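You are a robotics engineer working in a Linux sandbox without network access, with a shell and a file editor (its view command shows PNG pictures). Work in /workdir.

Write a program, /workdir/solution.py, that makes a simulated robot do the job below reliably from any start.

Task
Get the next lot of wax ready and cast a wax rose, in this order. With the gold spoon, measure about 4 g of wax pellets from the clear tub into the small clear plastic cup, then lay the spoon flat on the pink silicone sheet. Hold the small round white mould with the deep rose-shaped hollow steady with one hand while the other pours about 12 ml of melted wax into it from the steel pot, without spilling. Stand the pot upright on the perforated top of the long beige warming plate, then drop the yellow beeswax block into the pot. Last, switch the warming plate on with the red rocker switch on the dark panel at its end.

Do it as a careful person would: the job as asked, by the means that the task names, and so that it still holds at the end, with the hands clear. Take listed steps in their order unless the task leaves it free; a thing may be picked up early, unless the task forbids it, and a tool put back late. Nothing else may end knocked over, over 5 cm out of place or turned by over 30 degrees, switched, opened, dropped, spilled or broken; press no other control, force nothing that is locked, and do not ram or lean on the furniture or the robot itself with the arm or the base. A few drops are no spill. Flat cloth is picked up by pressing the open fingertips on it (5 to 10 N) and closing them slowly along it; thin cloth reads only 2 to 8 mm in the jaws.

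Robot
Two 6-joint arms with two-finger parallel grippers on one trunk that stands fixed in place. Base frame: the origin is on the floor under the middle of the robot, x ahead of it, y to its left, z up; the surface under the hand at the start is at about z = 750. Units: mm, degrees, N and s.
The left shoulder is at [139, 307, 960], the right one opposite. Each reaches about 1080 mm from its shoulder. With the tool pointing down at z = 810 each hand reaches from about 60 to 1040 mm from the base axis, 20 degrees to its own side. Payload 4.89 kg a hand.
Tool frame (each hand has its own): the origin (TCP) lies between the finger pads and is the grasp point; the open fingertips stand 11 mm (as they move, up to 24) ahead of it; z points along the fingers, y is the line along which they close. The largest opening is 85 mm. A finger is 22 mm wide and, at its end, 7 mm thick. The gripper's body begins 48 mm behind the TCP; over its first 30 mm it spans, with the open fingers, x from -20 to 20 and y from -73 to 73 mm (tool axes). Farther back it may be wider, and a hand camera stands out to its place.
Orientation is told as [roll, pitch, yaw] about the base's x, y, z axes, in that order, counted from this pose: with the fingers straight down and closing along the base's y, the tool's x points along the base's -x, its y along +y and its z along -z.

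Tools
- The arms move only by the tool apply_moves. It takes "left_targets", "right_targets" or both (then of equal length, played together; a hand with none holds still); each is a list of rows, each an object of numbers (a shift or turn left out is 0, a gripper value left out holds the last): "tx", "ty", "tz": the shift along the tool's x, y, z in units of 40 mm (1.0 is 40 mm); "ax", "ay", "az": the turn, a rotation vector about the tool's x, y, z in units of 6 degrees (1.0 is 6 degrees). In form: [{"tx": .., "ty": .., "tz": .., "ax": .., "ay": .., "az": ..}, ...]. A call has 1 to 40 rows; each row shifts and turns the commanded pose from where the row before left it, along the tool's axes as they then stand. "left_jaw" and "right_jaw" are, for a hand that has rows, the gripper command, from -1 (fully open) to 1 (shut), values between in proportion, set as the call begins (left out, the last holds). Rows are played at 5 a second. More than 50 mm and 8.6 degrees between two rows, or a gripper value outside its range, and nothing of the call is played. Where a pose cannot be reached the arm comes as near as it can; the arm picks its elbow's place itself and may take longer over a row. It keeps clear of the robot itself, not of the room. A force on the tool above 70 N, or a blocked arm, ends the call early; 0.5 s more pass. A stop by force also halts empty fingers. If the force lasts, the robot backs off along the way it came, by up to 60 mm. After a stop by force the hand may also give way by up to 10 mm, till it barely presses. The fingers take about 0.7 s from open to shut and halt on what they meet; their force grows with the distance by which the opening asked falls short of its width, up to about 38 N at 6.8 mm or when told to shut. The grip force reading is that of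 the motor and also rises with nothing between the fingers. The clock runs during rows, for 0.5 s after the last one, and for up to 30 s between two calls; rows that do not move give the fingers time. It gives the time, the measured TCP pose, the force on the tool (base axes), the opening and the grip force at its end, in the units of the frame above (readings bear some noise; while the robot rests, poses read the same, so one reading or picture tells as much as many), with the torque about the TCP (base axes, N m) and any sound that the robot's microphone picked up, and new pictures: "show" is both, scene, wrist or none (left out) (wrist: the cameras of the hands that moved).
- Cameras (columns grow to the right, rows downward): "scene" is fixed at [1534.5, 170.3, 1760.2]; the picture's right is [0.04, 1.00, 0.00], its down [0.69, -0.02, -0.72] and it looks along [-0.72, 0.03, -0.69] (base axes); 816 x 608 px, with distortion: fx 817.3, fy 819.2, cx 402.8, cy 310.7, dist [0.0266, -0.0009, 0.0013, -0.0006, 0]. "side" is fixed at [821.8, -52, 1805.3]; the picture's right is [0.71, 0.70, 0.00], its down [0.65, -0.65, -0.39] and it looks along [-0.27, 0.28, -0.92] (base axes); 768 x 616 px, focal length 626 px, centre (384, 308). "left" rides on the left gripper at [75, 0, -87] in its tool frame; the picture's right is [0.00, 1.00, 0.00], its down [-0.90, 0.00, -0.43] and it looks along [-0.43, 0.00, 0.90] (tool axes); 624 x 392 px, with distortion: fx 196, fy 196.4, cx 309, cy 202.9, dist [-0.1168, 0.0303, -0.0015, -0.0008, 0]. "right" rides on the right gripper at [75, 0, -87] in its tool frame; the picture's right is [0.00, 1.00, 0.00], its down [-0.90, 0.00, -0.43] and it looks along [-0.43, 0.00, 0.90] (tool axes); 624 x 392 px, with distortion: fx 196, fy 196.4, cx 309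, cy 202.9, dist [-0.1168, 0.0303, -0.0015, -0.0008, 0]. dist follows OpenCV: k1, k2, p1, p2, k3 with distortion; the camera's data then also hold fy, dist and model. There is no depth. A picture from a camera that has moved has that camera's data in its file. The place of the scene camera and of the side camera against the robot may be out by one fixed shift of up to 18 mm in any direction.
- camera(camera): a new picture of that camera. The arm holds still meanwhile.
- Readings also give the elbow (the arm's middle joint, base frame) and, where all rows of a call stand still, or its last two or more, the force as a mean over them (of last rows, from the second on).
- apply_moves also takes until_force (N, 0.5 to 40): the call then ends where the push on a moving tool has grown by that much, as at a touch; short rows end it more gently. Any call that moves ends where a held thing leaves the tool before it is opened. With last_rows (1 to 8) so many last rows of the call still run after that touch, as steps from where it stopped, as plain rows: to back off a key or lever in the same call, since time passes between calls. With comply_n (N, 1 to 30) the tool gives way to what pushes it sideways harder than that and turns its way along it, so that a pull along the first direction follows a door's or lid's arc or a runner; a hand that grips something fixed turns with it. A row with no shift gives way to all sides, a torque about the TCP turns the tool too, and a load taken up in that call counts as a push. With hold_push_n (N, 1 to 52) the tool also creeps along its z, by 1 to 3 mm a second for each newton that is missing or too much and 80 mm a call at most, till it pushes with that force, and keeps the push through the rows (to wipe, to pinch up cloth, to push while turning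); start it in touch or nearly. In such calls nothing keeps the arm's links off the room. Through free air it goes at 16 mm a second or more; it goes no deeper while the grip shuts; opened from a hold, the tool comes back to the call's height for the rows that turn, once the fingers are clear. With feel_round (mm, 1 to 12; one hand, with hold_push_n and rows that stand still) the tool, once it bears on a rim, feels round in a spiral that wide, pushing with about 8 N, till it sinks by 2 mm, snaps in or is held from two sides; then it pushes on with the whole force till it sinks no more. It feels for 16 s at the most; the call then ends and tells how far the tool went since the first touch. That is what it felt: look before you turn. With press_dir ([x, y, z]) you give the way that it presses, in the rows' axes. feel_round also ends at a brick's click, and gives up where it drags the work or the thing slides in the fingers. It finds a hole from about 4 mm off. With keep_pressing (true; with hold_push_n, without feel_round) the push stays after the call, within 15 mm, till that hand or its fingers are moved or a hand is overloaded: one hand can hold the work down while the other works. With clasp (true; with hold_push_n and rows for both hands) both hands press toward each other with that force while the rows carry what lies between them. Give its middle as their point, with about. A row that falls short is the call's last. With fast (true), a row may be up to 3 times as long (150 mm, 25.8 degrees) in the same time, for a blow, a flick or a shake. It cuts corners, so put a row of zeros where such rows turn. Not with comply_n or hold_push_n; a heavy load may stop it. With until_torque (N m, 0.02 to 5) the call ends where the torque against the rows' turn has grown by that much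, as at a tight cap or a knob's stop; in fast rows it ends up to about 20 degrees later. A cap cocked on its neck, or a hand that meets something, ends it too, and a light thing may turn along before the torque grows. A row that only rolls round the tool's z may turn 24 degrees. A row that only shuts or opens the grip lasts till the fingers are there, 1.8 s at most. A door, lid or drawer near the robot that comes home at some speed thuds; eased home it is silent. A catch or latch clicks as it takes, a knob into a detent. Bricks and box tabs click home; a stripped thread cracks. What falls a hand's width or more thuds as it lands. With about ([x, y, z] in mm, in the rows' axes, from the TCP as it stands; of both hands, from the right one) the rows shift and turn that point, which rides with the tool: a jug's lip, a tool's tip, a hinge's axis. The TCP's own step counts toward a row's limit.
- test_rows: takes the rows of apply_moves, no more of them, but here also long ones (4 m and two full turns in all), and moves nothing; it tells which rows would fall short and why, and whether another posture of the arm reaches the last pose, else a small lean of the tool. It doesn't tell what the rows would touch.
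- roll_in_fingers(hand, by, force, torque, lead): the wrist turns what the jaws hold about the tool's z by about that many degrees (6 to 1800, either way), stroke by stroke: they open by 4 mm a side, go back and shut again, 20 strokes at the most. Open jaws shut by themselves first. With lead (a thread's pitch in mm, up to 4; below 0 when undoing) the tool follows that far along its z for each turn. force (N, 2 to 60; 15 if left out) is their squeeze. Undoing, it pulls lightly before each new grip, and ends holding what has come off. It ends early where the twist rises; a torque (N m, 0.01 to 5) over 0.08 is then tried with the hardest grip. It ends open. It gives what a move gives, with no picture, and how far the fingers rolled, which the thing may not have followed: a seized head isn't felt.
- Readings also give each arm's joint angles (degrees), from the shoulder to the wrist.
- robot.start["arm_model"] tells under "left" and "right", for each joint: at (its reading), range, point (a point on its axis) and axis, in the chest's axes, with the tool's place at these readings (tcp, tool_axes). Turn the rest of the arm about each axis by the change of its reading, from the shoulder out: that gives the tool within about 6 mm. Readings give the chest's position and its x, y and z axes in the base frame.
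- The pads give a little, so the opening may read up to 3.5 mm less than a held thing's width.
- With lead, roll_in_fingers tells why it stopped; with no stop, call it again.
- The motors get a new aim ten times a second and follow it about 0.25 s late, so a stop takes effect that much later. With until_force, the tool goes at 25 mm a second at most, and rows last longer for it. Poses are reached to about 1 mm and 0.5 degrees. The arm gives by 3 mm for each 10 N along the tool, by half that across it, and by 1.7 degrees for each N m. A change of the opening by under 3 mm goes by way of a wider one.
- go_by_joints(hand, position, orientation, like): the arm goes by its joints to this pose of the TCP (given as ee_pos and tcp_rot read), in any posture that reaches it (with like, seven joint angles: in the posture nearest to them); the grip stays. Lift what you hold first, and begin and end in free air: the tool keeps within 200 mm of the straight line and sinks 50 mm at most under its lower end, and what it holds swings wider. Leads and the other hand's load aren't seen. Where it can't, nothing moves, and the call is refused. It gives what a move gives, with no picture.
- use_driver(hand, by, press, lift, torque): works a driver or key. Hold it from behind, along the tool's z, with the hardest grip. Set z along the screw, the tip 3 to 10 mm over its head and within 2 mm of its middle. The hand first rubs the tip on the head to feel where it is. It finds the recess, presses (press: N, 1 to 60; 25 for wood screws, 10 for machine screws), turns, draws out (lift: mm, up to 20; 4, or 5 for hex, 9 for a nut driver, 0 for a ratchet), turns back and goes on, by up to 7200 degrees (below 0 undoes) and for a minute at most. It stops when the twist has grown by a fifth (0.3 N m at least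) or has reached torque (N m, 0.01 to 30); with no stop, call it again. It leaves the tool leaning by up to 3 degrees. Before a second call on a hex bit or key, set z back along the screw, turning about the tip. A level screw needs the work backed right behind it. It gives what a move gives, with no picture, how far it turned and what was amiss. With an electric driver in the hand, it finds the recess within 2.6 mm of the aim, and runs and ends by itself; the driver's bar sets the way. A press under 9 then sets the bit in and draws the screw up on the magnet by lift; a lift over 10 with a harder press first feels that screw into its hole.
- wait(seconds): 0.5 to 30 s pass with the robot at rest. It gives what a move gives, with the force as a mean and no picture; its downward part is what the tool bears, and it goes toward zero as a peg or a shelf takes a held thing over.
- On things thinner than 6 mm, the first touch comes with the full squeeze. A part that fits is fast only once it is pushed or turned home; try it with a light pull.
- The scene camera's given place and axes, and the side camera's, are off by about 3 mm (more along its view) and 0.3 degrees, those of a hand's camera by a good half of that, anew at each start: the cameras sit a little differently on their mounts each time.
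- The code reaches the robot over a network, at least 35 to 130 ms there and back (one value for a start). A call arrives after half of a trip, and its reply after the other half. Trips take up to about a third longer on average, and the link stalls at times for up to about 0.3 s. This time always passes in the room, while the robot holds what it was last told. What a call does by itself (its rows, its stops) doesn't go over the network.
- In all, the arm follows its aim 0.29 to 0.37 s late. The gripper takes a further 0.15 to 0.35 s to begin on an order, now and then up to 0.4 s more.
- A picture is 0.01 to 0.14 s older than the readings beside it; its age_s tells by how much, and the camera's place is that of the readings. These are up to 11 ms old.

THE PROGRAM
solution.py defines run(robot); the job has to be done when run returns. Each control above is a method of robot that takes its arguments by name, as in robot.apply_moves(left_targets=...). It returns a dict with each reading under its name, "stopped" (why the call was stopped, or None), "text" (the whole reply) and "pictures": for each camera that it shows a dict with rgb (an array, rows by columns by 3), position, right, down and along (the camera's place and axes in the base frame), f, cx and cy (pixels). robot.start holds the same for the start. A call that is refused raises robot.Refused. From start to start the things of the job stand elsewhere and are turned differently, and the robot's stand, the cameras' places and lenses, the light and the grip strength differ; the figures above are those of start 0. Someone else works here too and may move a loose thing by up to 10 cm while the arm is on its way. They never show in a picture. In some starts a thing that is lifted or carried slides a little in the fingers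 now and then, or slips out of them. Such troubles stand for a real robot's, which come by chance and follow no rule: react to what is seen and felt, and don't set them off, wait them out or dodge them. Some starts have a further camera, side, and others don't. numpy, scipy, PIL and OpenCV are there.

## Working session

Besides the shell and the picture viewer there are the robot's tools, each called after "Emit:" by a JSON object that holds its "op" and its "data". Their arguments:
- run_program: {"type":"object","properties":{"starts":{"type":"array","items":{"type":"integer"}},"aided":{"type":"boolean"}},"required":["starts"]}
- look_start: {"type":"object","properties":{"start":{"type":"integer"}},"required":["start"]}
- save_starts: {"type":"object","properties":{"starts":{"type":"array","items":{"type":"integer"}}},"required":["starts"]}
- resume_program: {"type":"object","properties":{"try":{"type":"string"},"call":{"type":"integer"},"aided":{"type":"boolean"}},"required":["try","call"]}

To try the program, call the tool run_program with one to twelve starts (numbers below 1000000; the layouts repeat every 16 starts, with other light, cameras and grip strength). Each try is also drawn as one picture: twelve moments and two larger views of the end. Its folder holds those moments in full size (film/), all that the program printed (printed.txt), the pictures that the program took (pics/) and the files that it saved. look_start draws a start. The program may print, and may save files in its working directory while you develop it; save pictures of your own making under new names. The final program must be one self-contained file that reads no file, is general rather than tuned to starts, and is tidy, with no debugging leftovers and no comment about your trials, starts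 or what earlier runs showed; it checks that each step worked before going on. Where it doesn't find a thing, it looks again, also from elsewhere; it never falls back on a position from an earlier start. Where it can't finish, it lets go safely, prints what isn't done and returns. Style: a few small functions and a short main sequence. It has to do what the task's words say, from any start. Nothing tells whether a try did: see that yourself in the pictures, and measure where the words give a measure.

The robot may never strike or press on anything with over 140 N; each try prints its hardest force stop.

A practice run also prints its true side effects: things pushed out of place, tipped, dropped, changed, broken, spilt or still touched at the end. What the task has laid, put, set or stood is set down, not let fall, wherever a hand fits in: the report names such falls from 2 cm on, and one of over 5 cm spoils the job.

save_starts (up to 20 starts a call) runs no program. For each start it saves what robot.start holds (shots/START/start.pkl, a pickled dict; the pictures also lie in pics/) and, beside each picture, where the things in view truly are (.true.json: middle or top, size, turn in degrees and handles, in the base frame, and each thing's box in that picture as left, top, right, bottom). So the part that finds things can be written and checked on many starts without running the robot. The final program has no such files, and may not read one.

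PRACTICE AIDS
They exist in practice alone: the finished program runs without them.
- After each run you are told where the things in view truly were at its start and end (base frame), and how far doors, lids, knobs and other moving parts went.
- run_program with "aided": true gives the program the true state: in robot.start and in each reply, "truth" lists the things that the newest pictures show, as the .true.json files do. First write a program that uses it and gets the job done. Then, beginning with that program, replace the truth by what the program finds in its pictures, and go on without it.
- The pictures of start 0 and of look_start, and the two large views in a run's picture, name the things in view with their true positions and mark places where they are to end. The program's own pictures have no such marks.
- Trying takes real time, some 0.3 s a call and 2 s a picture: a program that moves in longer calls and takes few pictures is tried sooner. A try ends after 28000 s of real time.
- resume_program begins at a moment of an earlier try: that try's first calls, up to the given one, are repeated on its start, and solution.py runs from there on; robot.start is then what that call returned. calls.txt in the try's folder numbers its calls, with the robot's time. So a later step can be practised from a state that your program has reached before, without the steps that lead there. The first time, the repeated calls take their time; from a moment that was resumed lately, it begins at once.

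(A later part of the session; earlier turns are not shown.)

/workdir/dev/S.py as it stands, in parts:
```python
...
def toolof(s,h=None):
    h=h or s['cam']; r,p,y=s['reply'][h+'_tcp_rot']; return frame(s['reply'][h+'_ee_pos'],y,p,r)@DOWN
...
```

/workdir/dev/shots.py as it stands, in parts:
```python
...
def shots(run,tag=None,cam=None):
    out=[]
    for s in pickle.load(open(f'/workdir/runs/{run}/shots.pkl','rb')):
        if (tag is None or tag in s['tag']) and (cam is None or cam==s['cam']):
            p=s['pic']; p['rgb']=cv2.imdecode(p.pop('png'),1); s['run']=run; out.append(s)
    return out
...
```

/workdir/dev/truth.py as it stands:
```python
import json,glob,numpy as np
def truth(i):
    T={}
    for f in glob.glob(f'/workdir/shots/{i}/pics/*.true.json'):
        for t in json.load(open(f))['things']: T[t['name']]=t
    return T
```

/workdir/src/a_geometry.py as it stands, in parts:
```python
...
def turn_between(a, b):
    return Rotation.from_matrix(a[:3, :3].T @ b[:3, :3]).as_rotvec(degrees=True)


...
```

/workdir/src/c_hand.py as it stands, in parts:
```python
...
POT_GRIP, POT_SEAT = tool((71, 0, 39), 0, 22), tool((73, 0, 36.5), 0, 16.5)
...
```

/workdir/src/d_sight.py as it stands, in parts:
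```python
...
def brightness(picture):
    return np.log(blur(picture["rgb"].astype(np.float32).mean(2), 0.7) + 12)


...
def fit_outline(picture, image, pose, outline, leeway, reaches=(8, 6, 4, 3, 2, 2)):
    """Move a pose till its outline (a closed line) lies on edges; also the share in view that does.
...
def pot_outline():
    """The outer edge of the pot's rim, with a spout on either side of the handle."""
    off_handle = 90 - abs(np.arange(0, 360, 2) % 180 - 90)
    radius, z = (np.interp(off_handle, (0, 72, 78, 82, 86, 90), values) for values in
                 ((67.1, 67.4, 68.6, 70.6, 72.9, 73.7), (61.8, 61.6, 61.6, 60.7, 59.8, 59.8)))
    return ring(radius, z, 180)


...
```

```bash
cd /workdir; cat src/f_steps.py
```

```text
# ---------------------------------------------------------------- looking, taking and setting down

HEADINGS = range(0, 360, 15)


def lookout(x, y, heading=0.0, height=330):
    """The upright tool pose whose camera is straight above a place."""
    return tool((x, y, TABLE + height), heading) @ shift(-75)


def survey(job):
    """Look the bench over from above; what is not found so is sought from closer by."""
    pictures = []
    for hand, x, y in [(job.right, 450, -50), (job.right, 450, -280), (job.left, 450, 480), (job.left, 450, 230), (job.left, 780, 340)]:
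        hand.travel(lookout(x, y))
        pictures.append(hand.look())
    for name in ("plate", "sheet", "tub", "pot", "mould", "block", "spoon", "cup"):
        pose = find(name, pictures, job.things)
        if pose is not None:
            job.things[name] = pose
        else:
            hand = job.right if name in ("pot", "mould") else job.left
            hand.other.park()
            locate(hand, name)


def search(hand, name):
    """Pictures from where the hand is, then from around a thing's last place, then from all over the bench."""
    yield hand.look()
    places = [(x, y) for y in (340, 520, 160, -20, -200, -360)[::hand.side] for x in (560, 400, 760)]
    if name in hand.things:
        last = hand.things[name][:2, 3]
        places = [last + aside for aside in ((0, 0), (0, 110), (110, 0), (0, -110), (-110, 0))] + places
    for x, y in places:
        try:
            hand.travel(hand.choose([(0, [lookout(x, y, heading, 260) @ inv(hand.grip)]) for heading in HEADINGS])[0])
        except NoRoom:
            continue
        yield hand.look()


def locate(hand, name):
    for picture in search(hand, name):
        pose = find_close(name, picture, hand.things)
        if pose is not None:
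            hand.things[name] = pose
            return picture
    raise Failed(f"the {name} was not found")


def approach(hand, name, ways, **options):
    """Go to the start of the best of some ways laid out in a thing's frame, till a look finds the thing unmoved."""
    for _ in range(5):
        expected = hand.things[name]
        way = hand.choose([(handicap, expected @ way) for handicap, way in ways], (name,))
        hand.travel(way[0], **options)
        locate(hand, name)
        way = hand.things[name] @ inv(expected) @ way
        if distance(way[0], hand.pose()) < 15:
            return way
    raise Failed(f"the {name} does not stay put")


def pick_up(hand, name, variants, hover, opening, widths, lift):
    """Grip a thing and lift it. The variants are (handicap, turn, lean) for the grips that will do."""
    if hand.held == name:
        return
    hand.other.park()
    grip = LOADS[name][0]
    grips = [(handicap, frame(grip[:3, 3], turn, lean) @ shift(*-grip[:3, 3]) @ grip) for handicap, turn, lean in variants]
    way = approach(hand, name, [(handicap, [pose @ shift(z=-hover), pose @ shift(z=-25), pose]) for handicap, pose in grips],
                   opening=opening)
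    hand.move(*way[:2], step=20)
    if name == "spoon":
        hand.move(way[2] @ shift(z=-7), step=10)
        hand.move(way[2] @ shift(z=5), step=1.5, until_force=2)
    elif hand.move(way[2], step=10, until_force=4):
        raise Failed(f"the {hand.name} hand met something on its way to the {name}")
    hand.move(rest=6, opening=0)
    if not widths[0] < hand.width() < widths[1]:
        raise Failed(f"the {hand.name} hand missed the {name}")
    hand.carry(name)
    hand.move(shift(z=lift) @ hand.pose(), step=10)


def set_down(hand, pose):
    """Lower what is held till it touches, let go and draw back."""
    if not (hand.move(shift(z=12) @ pose, step=5, until_force=4) or hand.move(shift(z=-20) @ pose, step=1.5, until_force=2.5)):
        raise Failed(f"the {hand.held} touched nothing")
    let_go(hand, pose)


def let_go(hand, pose):
    hand.things[hand.held] = level(hand.pose(), pose[2, 3] - TABLE)
    hand.carry(None)
    hand.move(rest=5, opening=hand.width() + 16)
    hand.move(hand.aim @ shift(z=-80), step=15)


def put_aside(hand):
    """Set what is held down on the nearest free place of the table."""
    start, far_edge = hand.pose(), hand.things["plate"][0, 3] - 160
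    places = [frame((x, y, TABLE + LEVELS.get(hand.held, 0)), heading_of(start) + turn)
              for x in far_edge - np.array([0, 60, 120, 180]) for y in range(-300, 550, 60) for turn in (0, -60, 60)]
    way = hand.choose([(distance(place, start) / 20, [shift(z=45) @ place, place]) for place in places])
    hand.travel(way[0], turn=5)
    set_down(hand, way[1])


def withdraw(hand):
    """Come clear of the work: an empty hand opens and draws back, a load is raised and set level."""
    pose = hand.pose()
    if hand.held == "pot":
        hand.move(level(pose, pose[2, 3] - TABLE + 30), step=10, turn=3)
    elif hand.held:
        hand.move(shift(z=80) @ pose, level(pose, pose[2, 3] - TABLE + 80), step=10, turn=4)
    elif pose[2, 3] < TABLE + 200:
        hand.move(rest=5, opening=min(hand.width() + 20, 85))
        hand.move(pose @ shift(z=-30), shift(z=45) @ pose @ shift(z=-65), step=15)


# ---------------------------------------------------------------- the pellets

def bowl_path(heading, stages):
    """Spoon poses over a vessel from (distance past its middle, height, nose-down pitch)."""
    return frame(heading=heading) @ np.array([frame((ahead, 0, height), pitch=pitch) for ahead, height, pitch in stages])


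SCOOP = [(42, 110, 0), (-5, 100, 40), (-5, 80, 55), (-5, 40, 55), (8, 19, 55), (20, 18, 41), (22, 30, 34), (22, 45, 25),
         (22, 65, 10), (22, 88, 0)]
TIP_IN = [(42, 95, 0), (-3, 80, 0), (-3, 58, 0), (-3, 50, 25), (-3, 45, 45), (-3, 42, 70), (-3, 70, 55)]


def take_spoon(hand):
    pick_up(hand, "spoon", [(2 * abs(turn), turn, 0) for turn in (0, -7, 7, -12, 12)], 100, 22, (2.5, 9), 70)
    return spoonful(hand)


def scoop(hand, at_most):
    """Take a spoonful from the tub and tip back what is too much; gives its grams."""
    way = approach(hand, "tub", [(0, bowl_path(heading, SCOOP)) for heading in HEADINGS])
    spoonful(hand)
    hand.move(*way[1:4], step=15)
    hand.move(*way[4:8], step=6, turn=3)
    hand.move(*way[8:], step=10, turn=4)
    grams = spoonful(hand)
    for pitch in range(28, 70, 4):
        if grams <= at_most:
            break
        hand.move(way[-1] @ frame((-22, 0, -18), pitch=20), way[-1] @ frame((-22, 0, -26), pitch=pitch), step=10, turn=4, rest=2)
        hand.move(way[-1] @ frame((-22, 0, -18), pitch=20), way[-1], step=10, turn=4)
        grams = spoonful(hand)
    return grams


def tip_into_cup(job):
    """Empty the spoon into the cup and count what went in."""
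    hand = job.left
    way = approach(hand, "cup", [(0, bowl_path(heading, TIP_IN)) for heading in HEADINGS])
    grams = spoonful(hand)
    hand.move(*way[1:3], step=12)
    hand.move(*way[3:6], step=10, turn=4, rest=3)
    job.grams += grams
    hand.move(way[6], way[0], step=15)
    job.grams -= spoonful(hand)


def measure_pellets(job):
    take_spoon(job.left)
    for _ in range(12):
        if job.grams > 3.65:
            locate(job.left, "cup")
            return
        if scoop(job.left, 4.35 - job.grams) > 0.05:
            tip_into_cup(job)
    raise Failed("the spoon takes up too little")


def lay_spoon(job):
    hand = job.left
    take_spoon(hand)
    ways = [(abs(turn) / 2, [frame((0, 0, height), end + turn) @ shift(60) for height in (110, 40)])
            for end in (0, 180) for turn in (0, -15, 15, -30, 30)]
    way = approach(hand, "sheet", ways)
    spoonful(hand)
    hand.move(*way, step=15)
    set_down(hand, shift(z=-33) @ way[1])
    locate(hand, "spoon")
    if distance(job.things["spoon"] @ shift(-60), job.things["sheet"]) > 40:
        raise Failed("the spoon does not lie in the middle of the sheet")


# ---------------------------------------------------------------- the casting

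def pouring(mould, azimuth, spout, tilt, back=0.0):
    """The pot tilted over one spout (1 or -1), whose lip points along the azimuth at the mould's middle."""
    height = np.interp(tilt, (0, 25, 42, 60), (106, 88, 65, 57))
    return frame(above(mould, height), azimuth) @ shift(-back) @ frame(heading=-90 * spout, roll=-spout * tilt) @ shift(0, -63 * spout, -61)


def pour_path(mould, azimuth, spout, tilt):
    return np.array([pouring(mould, azimuth, spout, *stage) for stage in ((0, 70), (25, 45), (42, 0), (tilt, 0))])


def hold_path(mould, azimuth):
    hold = tool(above(mould, 23), azimuth, 62) @ shift(z=-5)
    return np.array([shift(z=45) @ hold @ shift(z=-65), shift(z=3) @ hold @ shift(z=-55), hold])


def casting_plans(pourer, grip):
    """Ways to cast, as (room, azimuth, spout, azimuth of the holding hand); first the roomiest, with the pot over the table."""
    things, side = pourer.things, pourer.side
    blocks, load, plans = obstacles(things, ("mould", "pot")), carried(inv(grip), POT), []
    for spout, azimuth in itertools.product((1, -1), range(0, 360, 10)):
        way = pour_path(things["mould"], azimuth, spout, 57)
        tools, overhang = way @ grip, max(things["plate"][0, 3] - 410 - way[0, 0, 3], 0)
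        room = clearance(side, tools, blocks, load)
        for aside in (-15, 0, 15, 30, 45, 60) if room > 0 else ():
            hold = hold_path(things["mould"], azimuth + spout * aside)
            least = min(room, clearance(-side, hold, blocks, other=body(side, tools).reshape(-1, 4)),
                        ball_gap(carried(hold[-1], HAND), carried(tools, load).reshape(-1, 4)) + 15)
            plans.append((least / (1 + overhang / 50), azimuth, spout, azimuth + spout * aside))
    return sorted((plan for plan in plans if plan[0] > 0), reverse=True)


def plan_casting(pourer):
    """The best way to cast that both hands can get to; if there is none, the pot is put down for the other hand."""
    mould = pourer.things["mould"]
    for _, azimuth, spout, hold_azimuth in casting_plans(pourer, pourer.grip)[:40]:
        ready = pouring(mould, azimuth, spout, 0, 70)
        if pourer.route(ready)[0] >= 0 and pourer.other.route(hold_path(mould, hold_azimuth)[0], ready)[0] >= 3:
            return azimuth, spout, hold_azimuth
    put_aside(pourer)
    raise NoRoom(f"the {pourer.name} hand has no room to pour")


def choose_pourer(job):
    """The hand that has the pot; else the right one, unless it is short of room and the left has more."""
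    def room(hand):
        plans, grip = casting_plans(hand, POT_SEAT) or [(-100,)], job.things["pot"] @ POT_GRIP
        return min(plans[0][0], clearance(hand.side, [grip @ shift(z=-90), grip], obstacles(job.things, ("pot",))), 12)

    return job.holding("pot") or max((job.right, job.left), key=room)


def take_pot(hand):
    """Have the pot level and well in hand; if it has slid, set it down and grip it anew."""
    for _ in range(3):
        pick_up(hand, "pot", [(3 * abs(turn), turn, 0) for turn in (0, -6, 6)], 90, 56, (29, 40), 45)
        seated = pot_seated(hand)
        hand.move(level(hand.pose(), max(hand.pose()[2, 3] - TABLE, 45)), step=10, turn=3)
        if seated:
            return
        hand.other.park()
        put_aside(hand)
    raise Failed("the pot keeps sliding in the fingers")


def hold_mould(holder, pourer):
    """Bring the pot beside the mould and close the free hand round it; gives the pour's azimuth and spout."""
    for _ in range(4):
        holder.park()
        expected = holder.things["mould"]
        azimuth, spout, hold_azimuth = plan_casting(pourer)
        pourer.travel(pouring(expected, azimuth, spout, 0, 70), turn=5)
        holder.travel(hold_path(expected, hold_azimuth)[0], opening=85)
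        locate(holder, "mould")
        way = hold_path(holder.things["mould"], hold_azimuth)
        if distance(way[0], holder.pose()) < 15:
            holder.move(way[1], step=15)
            if holder.move(way[2], step=10, until_force=4):
                raise Failed(f"the {holder.name} hand met something on its way to the mould")
            holder.move(rest=7, opening=60)
            if holder.width() < 61.5:
                raise Failed(f"the {holder.name} hand missed the mould")
            return azimuth, spout
    raise Failed("the mould does not stay put")


def pour_once(hand, azimuth, spout, tilt):
    """Tilt the pot over the mould till the wax has run, and right it again. Nothing runs yet where the grip is checked."""
    way = pour_path(hand.things["mould"], azimuth, spout, tilt)
    for stages in (way[:1], way[:3]):
        hand.move(*stages, step=12, turn=3)
        if not pot_seated(hand):
            raise Failed("the pot slid in the fingers")
    hand.move(way[2], step=5, turn=2)
    hand.move(way[3], turn=0.6, rest=20)
    hand.move(way[2], turn=2, rest=3)
    hand.move(way[1], way[0], step=12, turn=3)


def cast_rose(job):
    """Pour a little further each time, till the mould holds enough."""
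    pourer = choose_pourer(job)
    holder = pourer.other
    take_pot(pourer)
    azimuth, spout = hold_mould(holder, pourer)
    volume = wax_cast(holder)
    tilt = 49.5 + volume / 5
    while volume < 10.7:
        if tilt > 58:
            raise Failed("too little wax runs from the pot")
        pour_once(pourer, azimuth, spout, tilt)
        before, volume = volume, wax_cast(holder)
        tilt += np.clip((11.5 - volume) / 5 - (volume - before) / 25, 0.1 if volume > before + 1 else 0.4, 1.5)
    withdraw(holder)


# ---------------------------------------------------------------- the warming plate

def stand_pot(job):
    """Stand the pot in the middle of the plate, its handle clear of the block and of the switch."""
    hand = job.holding("pot") or job.left
    hand.other.park()
    take_pot(hand)
    places = [job.things["plate"] @ frame((0, 0, 30), heading) for heading in range(-180, 16, 15)]
    way = hand.choose([(max(240 - distance(place @ shift(190), job.things["block"]), 0), [place]) for place in places], ("plate",))
    hand.travel(way[0], turn=5)
    pot_seated(hand)
    hand.move(way[0], step=10, turn=3)
    set_down(hand, shift(z=-30) @ way[0])
    locate(hand, "pot")
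    if distance(job.things["pot"], job.things["plate"]) > 20:
        raise Failed("the pot does not stand in the middle of the plate")


def take_block(job):
    """Pick the block up with whichever hand has room for it; gives that hand."""
    for hand in (job.holding("block") or job.left, job.right):
        with suppress(NoRoom):
            pick_up(hand, "block", [(abs(lean), turn, lean) for turn in (0, 180) for lean in (0, -10, 10, -20, 20)], 90, 50, (24, 35), 45)
            return hand
    raise NoRoom("neither hand has room at the block")


def drop_block(job):
    hand = take_block(job)
    way = approach(hand, "pot", [(0, [frame(heading=heading) @ shift(*place) for place in ((50, 0, 110), (0, 0, 85), (0, 0, 20))])
                                 for heading in HEADINGS])
    hand.move(*way[1:], step=15)
    let_go(hand, shift(z=-17) @ way[2])
    hand.move(way[0] @ LOADS["block"][0])
    locate(hand, "block")


def switch_on(job):
    hand = job.left
    job.right.park()
    job.things["switch"] = job.things["plate"] @ shift(60, 169, -73)
    press = tool((0, 0, 0), 90, 45) @ shift(-11, 0, -24)
    way = approach(hand, "switch", [(0, [shift(0, y, z) @ press for y, z in ((50, 25), (15, 0), (-10, 0))])], opening=50)
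    clicks = hand.clicks
    hand.move(way[1], step=15, rest=3, opening=0)
    hand.move(way[2], step=1.5, until_force=8)
    hand.move(way[1], way[0], step=15)
    if hand.clicks == clicks:
        raise Failed("the switch did not click")


# ---------------------------------------------------------------- the job

STEPS = [(survey, "find the things"), (measure_pellets, "measure 4 g of pellets into the cup"),
         (lay_spoon, "lay the spoon on the sheet"), (cast_rose, "pour 12 ml of wax into the mould"),
         (stand_pot, "stand the pot on the plate"), (drop_block, "drop the block into the pot"),
         (switch_on, "switch the plate on")]


class Job:
    """The hands, the things seen, and how far the work has come."""

    def __init__(self, robot):
        self.robot, self.things, self.grams = robot, {}, 0.0
        self.left, self.right = Hand(robot, "left", 1, self.things), Hand(robot, "right", -1, self.things)
        self.left.other, self.right.other = self.right, self.left

    def holding(self, name):
        return next((hand for hand in (self.left, self.right) if hand.held == name), None)

    def works(self, action, subject):
        try:
            action(subject)
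            return True
        except (Failed, self.robot.Refused) as trouble:
            print(f"{action.__name__}: {trouble}")
            return False

    def attempt(self, step):
        for _ in range(5):
            if self.works(step, self):
                return True
            for hand in (self.right, self.left):
                self.works(withdraw, hand)
        return False

    def clear_hands(self):
        for hand in sorted((self.left, self.right), key=lambda hand: bool(hand.held)):
            if not hand.held or self.works(put_aside, hand):
                self.works(Hand.park, hand)


def run(robot):
    job, to_do = Job(robot), list(STEPS)
    while to_do and job.attempt(to_do[0][0]):
        to_do.pop(0)
    job.clear_hands()
    if to_do:
        print("Not done:", "; ".join(words for _, words in to_do))
```

```bash
cd /workdir; cat dev/log.py dev/trace.py dev/D.py dev/sum.sh; cat dry.sh; ls dev
```

```text
# ======== development wrapper
import os, sys, pickle, traceback, time
LOG = []; SHOTS = []
def note(*a):
    line = ' '.join(str(np.round(x, 2).tolist()) if isinstance(x, (np.ndarray, float, np.floating)) else str(x) for x in a)
    open('log.txt', 'a').write(line + '\n')
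def chain():
    f = sys._getframe(2); names = []
    while f and f.f_code.co_name != 'run':
        if f.f_code.co_name not in ('move', 'wrapped', '<genexpr>', '<listcomp>', 'real_run'): names.append(f.f_code.co_name)
        f = f.f_back
    return '/'.join(names[::-1])
class Proxy:
    def __init__(s, r): s.r = r; s.start = r.start; s.Refused = r.Refused; s.n = 0; s.truth = {}; s.job = None
    def __getattr__(s, name):
        def call(**kw):
            r = getattr(s.r, name)(**kw); s.n += 1; tag = chain()
            h = 'left' if 'left_targets' in kw or kw.get('camera') == 'left' else 'right'
            extra = [l for l in r['text'].split('\n') if not l.startswith(('time_s', 'left', 'right', 'chest', 'truth'))]
            note(s.n, r['time_s'], tag, h[0], len(kw.get(h + '_targets', ())), r[h + '_ee_pos'], r[h + '_tcp_rot'], 'F', r[h + '_wrist_force'], 'w', r[h + '_gripper_width'], r[h + '_grip_force'], str(extra)[:260] if extra else '')
            if r.get('pictures'):
                s.truth = {t['name']: t for t in r.get('truth', [])}
                for c, p in r['pictures'].items():
                    hand = getattr(s.job, c, None)
                    SHOTS.append(dict(n=s.n, tag=tag, cam=c, t=r['time_s'], truth=s.truth, pic={**{k: v for k, v in p.items() if k != 'rgb'}, 'png': cv2.imencode('.png', p['rgb'])[1]},
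                        reply={k: v for k, v in r.items() if k.startswith(('left_', 'right_'))}, things=dict(s.job.left.things), held=hand and hand.held, grip=hand and hand.grip, extra=dict(EXTRA)))
            return r
        return call
EXTRA = {}
real_run, real_job = run, Job
def Job(robot):
    robot.job = real_job(robot); return robot.job
def run(robot):
    global PROXY, START
    PROXY = Proxy(robot); t0 = time.time()
    try: START = int(os.getcwd().split('start')[-1].split('_')[0])
    except ValueError: START = 0
    try: real_run(PROXY)
    except Exception as e:
        note(traceback.format_exc()); print('EXC', repr(e))
    pickle.dump(SHOTS, open('shots.pkl', 'wb'))

NAMES = dict(plate='warming plate top', sheet='pink silicone mould sheet', tub='tub of wax pellets', pot='steel melting pot', mould='white rose mould',
             block='yellow beeswax block', spoon='gold wax spoon', cup='small weighing cup', switch='red warming plate switch')
def true_pose(name, t):
    if name == 'plate': return frame(t['top'])
    if name == 'switch': return frame(t['handles'][0])
    x, y, z = t['centre']
    if name == 'sheet': return frame((x, y, 758))
    if name == 'pot': return frame((x, y, t['foot_top_z'][0]), t['yaw']) @ shift(-41)
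    if name == 'spoon': return frame((x, y, 757), t['yaw'] + 180) @ shift(60)
    return frame((x, y, 750), t['yaw'] if name == 'block' else 0)
def _trace(name, show):
    f = globals()[name]
    def wrapped(*a, **k):
        r = f(*a, **k); note('>>', name, *show(r, *a)); return r
    wrapped.__name__ = name
    globals()[name] = wrapped
def _found(r, name, pic, things):
    if r is None: return [name, 'NONE']
    out = [name, r[:3, 3], round(heading_of(r))]
    if name in things: out += ['moved', float(round(distance(r, things[name])))]
    t = PROXY.truth.get(NAMES[name])
    if t: out += ['err', (r - true_pose(name, t))[:2, 3]]
    return out
_trace('find_close', _found)
_trace('spoonful', lambda r, h: [float(r / PELLET), 'bowl', (LOADS['spoon'][0] @ inv(h.grip))[:3, 3], 'total', float(PROXY.job.grams)])
_trace('wax_cast', lambda r, h: [float(r), h.things['mould'][:2, 3]])
_trace('pot_seated', lambda r, h: [r, h.grip[:3,3], turn_between(inv(LOADS['pot'][0]), inv(h.grip))])
_trace('pour_once', lambda r, h, a, s, t: [a, s, float(t)])
_trace('tip_into_cup', lambda r, j: ['grams', float(j.grams)])
_init = Failed.__init__
Failed.__init__ = lambda s, *a: (note('>> FAILED', *a), _init(s, *a))[1]
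from dev.S import *
def alltruth(S):
    T={}
    for s in S:
        for k,v in s['truth'].items(): T.setdefault(k,v)
    return T
def offn(p,X): d=np.asarray(X)[:3]-p['position']; return np.degrees(np.arctan2(norm(d[:2]),-d[2]))
for d in runs/$1*; do echo -n "${d:14} "; awk '/>> tip_into_cup/{g=$4} />> wax_cast/{s=s sprintf(" %.1f",$3)} />> pour_once/{s=s sprintf(" [%.1f]",$5); az=$3} /pour_once (l|r) /{h=$4} /click/{c++} />> pot_seated False/{pf++} />> FAILED/{f++} END{print "g",g,h,az,s,"clicks",c+0,"unseated",pf+0,"failed",f+0}' $d/log.txt; done
(L="range(0,16,2)" timeout 560 python dev/dry.py "$@" > /tmp/d1 2>&1 &  L="range(1,16,2)" timeout 560 python dev/dry.py "$@" > /tmp/d2 2>&1; wait; cat /tmp/d1 /tmp/d2 | uniq | cut -c1-150)
D.py
S.py
aid.py
an1.py
base.py
cam.py
dry.py
dump.py
exp1.py
fit.py
kin.py
log.py
map.py
mont.py
shots.py
sum.sh
trace.py
truth.py
```

```bash
cd /workdir; grep -n -E "pour_once|wax_cast|pot_seated" runs/015_start49/log.txt | cut -c1-220; cat dev/S.py; cat dev/dry.py
```

```text
110:81 209.0 attempt/works/cast_rose/take_pot/pot_seated/look l 1 [466.4, -112.1, 835.0] [0.2, 21.7, -90.4] F [1.1, -0.1, -1.6] w 34.6 14.8 
111:>> pot_seated True [74.68, 0.78, 37.58] [-0.28, 4.7, 0.47]
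120:89 231.1 attempt/works/cast_rose/wax_cast/look r 1 [629.9, -305.0, 775.3] [-0.3, 62.1, -80.7] F [-0.1, 0.1, -0.7] w 65.7 17.2 
121:>> wax_cast 0.0 [630.79, -298.39]
122:90 232.1 attempt/works/cast_rose/pour_once l 1 [605.5, -147.6, 832.7] [0.4, 17.5, 160.0] F [-0.1, 0.2, -2.3] w 34.2 15.0 
123:91 233.0 attempt/works/cast_rose/pour_once/pot_seated/look l 1 [605.4, -147.5, 832.5] [0.4, 17.5, 160.0] F [0.4, -0.1, -2.0] w 34.2 15.4 
124:>> pot_seated True [72.56, 1.52, 37.86] [0.06, 4.8, -0.36]
125:92 236.9 attempt/works/cast_rose/pour_once l 16 [582.6, -215.3, 838.6] [-43.7, 12.9, 148.6] F [-0.5, 0.5, -1.6] w 34.2 15.4 
126:93 237.8 attempt/works/cast_rose/pour_once/pot_seated/look l 1 [582.7, -215.3, 838.9] [-43.6, 12.9, 148.6] F [0.5, -0.2, -2.3] w 34.2 14.7 
127:>> pot_seated True [72.56, 1.52, 37.86] [0.06, 4.8, -0.36]
128:94 238.8 attempt/works/cast_rose/pour_once l 1 [582.7, -215.4, 838.9] [-43.6, 12.9, 148.6] F [-0.6, -0.8, -1.7] w 34.2 15.6 
129:95 246.0 attempt/works/cast_rose/pour_once l 33 [583.4, -219.0, 843.4] [-50.7, 11.3, 147.1] F [0.8, -0.7, -2.0] w 34.2 15.5 
130:96 248.1 attempt/works/cast_rose/pour_once l 7 [583.7, -216.4, 838.6] [-43.6, 12.8, 148.7] F [1.0, 0.2, -2.3] w 34.2 15.0 
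131:97 251.8 attempt/works/cast_rose/pour_once l 15 [607.2, -150.1, 832.7] [0.0, 17.2, 160.3] F [0.8, 0.3, -2.7] w 34.2 15.1 
132:>> pour_once 250 1 49.5
133:98 252.6 attempt/works/cast_rose/wax_cast/look r 1 [629.9, -305.1, 775.3] [-0.3, 62.1, -80.7] F [0.7, -0.6, 0.4] w 65.7 17.4 
134:>> wax_cast 0.0 [630.88, -298.41]
135:99 253.6 attempt/works/cast_rose/pour_once l 1 [607.3, -150.0, 832.6] [-0.1, 17.2, 160.4] F [0.2, 0.1, -1.7] w 34.2 15.4 
136:100 254.5 attempt/works/cast_rose/pour_once/pot_seated/look l 1 [607.3, -150.0, 832.6] [-0.1, 17.2, 160.4] F [-0.7, 0.3, -1.3] w 34.2 15.2 
137:>> pot_seated True [72.56, 1.52, 37.86] [0.06, 4.8, -0.36]
138:101 258.4 attempt/works/cast_rose/pour_once l 16 [583.1, -215.2, 838.0] [-43.3, 12.9, 148.6] F [-0.1, 0.5, -1.9] w 34.2 15.5 
139:102 259.3 attempt/works/cast_rose/pour_once/pot_seated/look l 1 [583.2, -215.3, 838.2] [-43.2, 12.9, 148.6] F [0.0, -0.2, -1.7] w 34.2 15.3 
140:>> pot_seated True [72.56, 1.52, 37.86] [0.06, 4.8, -0.36]
141:103 260.7 attempt/works/cast_rose/pour_once l 1 [583.2, -215.0, 838.4] [-43.6, 12.9, 148.5] F [-0.2, -0.4, -2.3] w 34.2 14.8 
142:104 268.3 attempt/works/cast_rose/pour_once l 35 [582.1, -220.3, 844.5] [-52.5, 10.9, 146.6] F [1.0, 0.2, -2.8] w 34.2 14.7 
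143:105 270.6 attempt/works/cast_rose/pour_once l 8 [584.1, -216.6, 839.2] [-43.4, 12.9, 148.5] F [-0.6, 0.1, -1.7] w 34.2 14.9 
144:106 274.3 attempt/works/cast_rose/pour_once l 15 [606.9, -149.8, 833.1] [0.0, 17.1, 160.2] F [-0.3, 0.6, -1.0] w 34.2 15.0 
145:>> pour_once 250 1 51.0
146:107 275.1 attempt/works/cast_rose/wax_cast/look r 1 [629.9, -305.1, 775.3] [-0.3, 62.1, -80.7] F [0.3, 0.7, -0.1] w 65.7 17.7 
147:>> wax_cast 0.0 [630.81, -298.51]
148:108 276.2 attempt/works/cast_rose/pour_once l 1 [607.0, -149.7, 833.0] [0.0, 17.1, 160.2] F [0.3, 0.4, -2.4] w 34.2 14.1 
149:109 277.1 attempt/works/cast_rose/pour_once/pot_seated/look l 1 [607.0, -149.7, 833.0] [0.0, 17.1, 160.2] F [0.1, -0.5, -2.4] w 34.2 15.0 
150:>> pot_seated True [72.56, 1.52, 37.86] [0.06, 4.8, -0.36]
151:110 281.0 attempt/works/cast_rose/pour_once l 16 [583.0, -215.9, 838.4] [-43.6, 12.9, 148.6] F [-0.9, -0.6, -1.7] w 34.2 14.3 
152:111 281.9 attempt/works/cast_rose/pour_once/pot_seated/look l 1 [583.2, -215.9, 838.7] [-43.5, 13.0, 148.6] F [-0.5, -0.3, -2.1] w 34.2 15.1 
153:>> pot_seated True [72.08, 2.12, 35.8] [2.84, 2.06, -0.8]
154:112 283.6 attempt/works/cast_rose/pour_once l 2 [584.9, -215.8, 837.0] [-46.8, 14.5, 146.2] F [0.0, -0.1, -2.6] w 34.2 15.0 
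155:113 291.9 attempt/works/cast_rose/pour_once l 38 [582.4, -219.5, 842.7] [-57.4, 11.8, 143.7] F [-0.3, 0.3, -1.8] w 34.2 14.6 
156:114 294.4 attempt/works/cast_rose/pour_once l 9 [584.8, -215.6, 836.9] [-46.8, 14.5, 146.2] F [0.8, 0.3, -2.9] w 34.2 14.9 
157:115 298.2 attempt/works/cast_rose/pour_once l 15 [607.1, -150.5, 831.0] [-3.0, 19.8, 159.9] F [-0.1, -0.3, -2.7] w 34.2 15.3 
158:>> pour_once 250 1 52.5
159:116 299.1 attempt/works/cast_rose/wax_cast/look r 1 [629.9, -305.1, 775.3] [-0.3, 62.1, -80.6] F [0.2, 0.2, 0.7] w 65.7 17.2 
160:>> wax_cast 19.0 [630.8, -298.53]
164:120 308.3 attempt/works/stand_pot/take_pot/pot_seated/look l 1 [607.0, -150.6, 831.1] [-3.0, 19.8, 159.9] F [1.0, 0.4, -1.1] w 34.2 14.6 
165:>> pot_seated True [72.57, 1.39, 38.04] [0.31, 4.95, -0.74]
169:124 320.4 attempt/works/stand_pot/pot_seated/look l 1 [739.1, 183.1, 926.4] [-0.2, 17.2, -119.5] F [-0.3, 0.3, -2.6] w 34.2 14.2 
170:>> pot_seated True [72.57, 1.39, 38.04] [0.31, 4.95, -0.74]
import sys,glob; sys.path.insert(0,'/workdir/dev')
for f in sorted(glob.glob('/workdir/src/*.py')): exec(compile(open(f).read(),f,'exec'))
exec(open('/workdir/dev/aid.py').read().split('def find')[0])
from shots import *; from mont import mont
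import cam
np.set_printoptions(suppress=True,precision=1,linewidth=170)
def toolof(s,h=None):
    h=h or s['cam']; r,p,y=s['reply'][h+'_tcp_rot']; return frame(s['reply'][h+'_ee_pos'],y,p,r)@DOWN
def tp(s,name):
    t=s['truth'].get(NAMES[name]); return None if t is None else true_pose(name,t)
def dots(im,p,X,col=(0,0,255),sc=1,off=(0,0)):
    for u,v in project(p,np.asarray(X,float).reshape(-1,3)):
        u=(u-off[0]+.5)*sc-.5; v=(v-off[1]+.5)*sc-.5
        if 0<=u<im.shape[1]-1 and 0<=v<im.shape[0]-1: im[int(round(v)),int(round(u))]=col
    return im
def segment(a,b,n=200): return np.linspace(a,b,n)
"""kinematic dry run of solution.py with true places"""
import sys,os,pickle,copy,numpy as np; sys.path.insert(0,'/workdir/dev')
from truth import truth
src=open('/workdir/solution.py').read()
DROOP=float(os.environ.get('DROOP',-5.5))
def dry(i,seed=None):
    os.makedirs(f'/tmp/dry/start{i}',exist_ok=True); os.chdir(f'/tmp/dry/start{i}')
    if os.path.exists('log.txt'): os.remove('log.txt')
    g={}; exec(src,g); frame,DOWN,shift=g['frame'],g['DOWN'],g['shift']; Rotation=g['Rotation']
    T=copy.deepcopy(truth(i)); T['red warming plate switch']=dict(name='red warming plate switch',handles=[np.array(T['warming plate top']['top'])+[60,169,-73]])
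    if seed is not None:
        rng=np.random.default_rng(seed*100+i); L=['tub of wax pellets','steel melting pot','white rose mould','yellow beeswax block','gold wax spoon','small weighing cup']
        def discs(n):
            t=T[n]; d=np.array([np.cos(np.radians(t['yaw'])),np.sin(np.radians(t['yaw']))]); c=np.array(t['centre'][:2])
            return {'steel melting pot':[(c-41*d,74),(c+90*d,30),(c+130*d,25),(c-130*d,25)],'gold wax spoon':[(c+k*d,15) for k in(-60,-30,0,30,60)]}.get(n,[(c,t['size'][0]/2)])
        for n in rng.permutation(L)[:2]:
            old=dict(T[n])
            for k in range(200):
                a=rng.uniform(0,6.3); T[n]['centre']=list(np.array(old['centre'])+rng.uniform(50,100)*np.array([np.cos(a),np.sin(a),0])); T[n]['yaw']=old['yaw']+rng.uniform(-25,25)
                if all(300<c[0]-r and c[0]+r<(T['warming plate top']['top'][0]-85) and c[1]+r<640 for c,r in discs(n)) and all(np.linalg.norm(c-d)>r+s+20 for m in L if m!=n for c,r in discs(n) for d,s in discs(m)): break
            else: T[n]=old
    st=pickle.load(open(f'/workdir/shots/{i}/start.pkl','rb'))
    class R:
        class Refused(Exception): pass
        start=st; t=0; w={'left':85,'right':85}; spare=99
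        P={h:frame(st[h+'_ee_pos'])@DOWN for h in('left','right')}
        def apply_moves(s,**kw):
            h='left' if 'left_targets' in kw else 'right'; c=g['chain'].__call__() if 0 else ''; f=sys._getframe()
            while f: c+=f.f_code.co_name+' '+str(f.f_locals.get('name','') if f.f_code.co_name=='pick_up' else ''); f=f.f_back
            rows=kw[h+'_targets']; assert 0<len(rows)<=40; Ps=[s.P[h]]; stop=None
            if kw.get('until_force') in (2.5,8): rows=rows[:len(rows)//2]; stop='as much as was asked'
            for r in rows:
                t=np.array([r.get(k,0) for k in('tx','ty','tz')])*40; a=np.array([r.get(k,0) for k in('ax','ay','az')])*6
                assert np.linalg.norm(t)<50 and np.linalg.norm(a)<8.6
                M=np.eye(4); M[:3,3]=t; M[:3,:3]=Rotation.from_rotvec(a,degrees=True).as_matrix(); Ps.append(Ps[-1]@M)
            s.P[h]=Ps[-1]; s.t+=.6+.2*len(rows); s.spare=min(s.spare,g['posture'](1 if h=='left' else -1,np.array(Ps))[0])
            if h+'_jaw' in kw:
                w=(1-kw[h+'_jaw'])*42.5; s.w[h]=max(w,(4.3 if 'spoon' in c else 36 if 'pot' in c else 29) if 'pick_up' in c else 66 if 'hold_mould' in c else 0)
            j=g['PROXY'].job
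            if j.holding('pot'):
                p=s.P[j.holding('pot').name]@np.linalg.inv(j.holding('pot').grip); T['steel melting pot'].update(centre=list((p@[41,0,38,1])[:3]),yaw=g['heading_of'](p),foot_top_z=[p[2,3],0])
            r=dict(stopped=stop,text='click' if kw.get('until_force')==8 else '',time_s=round(s.t,1),truth=list(copy.deepcopy(T).values()))
            for k in s.P: r.update({k+'_ee_pos':s.P[k][:3,3].round(1).tolist(),k+'_tcp_rot':Rotation.from_matrix((s.P[k]@DOWN)[:3,:3]).as_euler('xyz',degrees=True).round(2).tolist(),k+'_gripper_width':s.w[k],k+'_grip_force':0,k+'_wrist_force':[0,0,0],k+'_joint angles':[1]*7})
            if 'show' in kw: r['pictures']={h:dict(st['pictures'][h],rgb=np.zeros((4,4,3),np.uint8))}
            return r
    def tpose(name):
        P=g['true_pose'](name,T[g['NAMES'][name]]); return P
    g['find']=lambda name,pics,things: tpose(name)
    g['find_close']=lambda name,pic,things: things[name] if name in things else tpose(name)
    def sag(hand): hand.look(); hand.grip=g['POT_SEAT']; return True
    g['pot_seated']=sag; cnt=[0,0]
    def spoonful(hand):
        hand.look(); f=sys._getframe(1); n=f.f_code.co_name; cnt[0]+=n=='tip_into_cup'
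        return min(1.2,4.1-g['PROXY'].job.grams) if n=='scoop' or n=='tip_into_cup' and cnt[0]%2 else 0
    def wax(hand): hand.look(); cnt[1]+=1; return 4.*(cnt[1]-1)
    g['spoonful']=spoonful; g['wax_cast']=wax
    pc=g['plan_casting']; plan=[]
    def plan_casting(r):
        l=r.other; x=pc(r); m=l.things['mould']; B=g['obstacles'](l.things,('mould',)); tools=g['pour_path'](m,x[0],x[1],57)@r.grip; load=g['carried'](np.linalg.inv(r.grip),g['POT'])
        plan[:]=[r.name,*x,round(g['clearance'](r.side,tools,B,load)),round(g['clearance'](l.side,g['hold_path'](m,x[2]),B,other=g['body'](r.side,tools).reshape(-1,4)))]; return x
    g['plan_casting']=plan_casting
    if os.path.exists('/workdir/dev/dry_patch.py'): exec(open('/workdir/dev/dry_patch.py').read(),g)
    low=[99,'']; br=g['Hand'].travel
    def travel(self,goal,**o):
        room=self.route(goal)[0]
        if room<low[0]: low[:]=room,g['chain']()
        br(self,goal,**o)
    g['Hand'].travel=travel
    import time; t=time.time(); r=R(); g['run'](r); print(i,seed,'t %.0f cpu %.1f spare %.0f room %.0f %s'%(r.t,time.time()-t,r.spare,low[0],low[1][14:40]),plan)
if __name__=='__main__':
    for seed in ([int(a) for a in sys.argv[1:]] or [None]):
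        for i in eval(os.environ.get('L','range(16)')): dry(i,seed)
```

```bash
cd /workdir; cat dev/shots.py; cat > /tmp/a.py <<'E'
import sys; sys.path.insert(0,'/workdir')
from dev.D import *
import os
for d in sorted(glob.glob('/workdir/runs/015_start*')):
    S=[s for s in shots(d) if 'pot_seated' in s['tag']]
    print(d[-7:])
    for s in S:
        p=s['pic']; T=toolof(s); seat=T@inv(POT_SEAT); pot=T@inv(s['grip'])
        fits=[fit_outline(p,brightness(p),st,pot_outline(),[3,2,3,3,3,2]) for st in (pot,seat)]
        o=[]
        for f,sh in fits:
            o.append('%s %s %.2f'%((inv(seat)@f@[0,0,61,1])[:3]-[0,0,61],turn_between(seat,f),sh))
        print('  ',s['n'],s['tag'].split('/')[3][:9],'tilt %.0f'%np.degrees(np.arccos(seat[2,2])),' | '.join(o))
E
python /tmp/a.py 2>&1 | head -120
```

```text
import pickle,cv2,numpy as np,glob
def shots(run,tag=None,cam=None):
    out=[]
    for s in pickle.load(open(f'/workdir/runs/{run}/shots.pkl','rb')):
        if (tag is None or tag in s['tag']) and (cam is None or cam==s['cam']):
            p=s['pic']; p['rgb']=cv2.imdecode(p.pop('png'),1); s['run']=run; out.append(s)
    return out
def runs(*pre): return [r.split('/')[-2] for p in pre for r in sorted(glob.glob(f'/workdir/runs/{p}*/shots.pkl'),key=lambda r:int(r.split('start')[-1].split('/')[0].split('_')[0]))]
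def bgr(s,crop=None):
    i=s['pic']['rgb'][:,:,::-1]
    return i if crop is None else i[crop[1]:crop[3],crop[0]:crop[2]]
Traceback (most recent call last):
  File "/tmp/a.py", line 5, in <module>
    S=[s for s in shots(d) if 'pot_seated' in s['tag']]
                  ~~~~~^^^
  File "/workdir/dev/shots.py", line 4, in shots
    for s in pickle.load(open(f'/workdir/runs/{run}/shots.pkl','rb')):
                         ~~~~^^^^^^^^^^^^^^^^^^^^^^^^^^^^^^^^^^^^^^^
FileNotFoundError: [Errno 2] No such file or directory: '/workdir/runs//workdir/runs/015_start48/shots.pkl'
```

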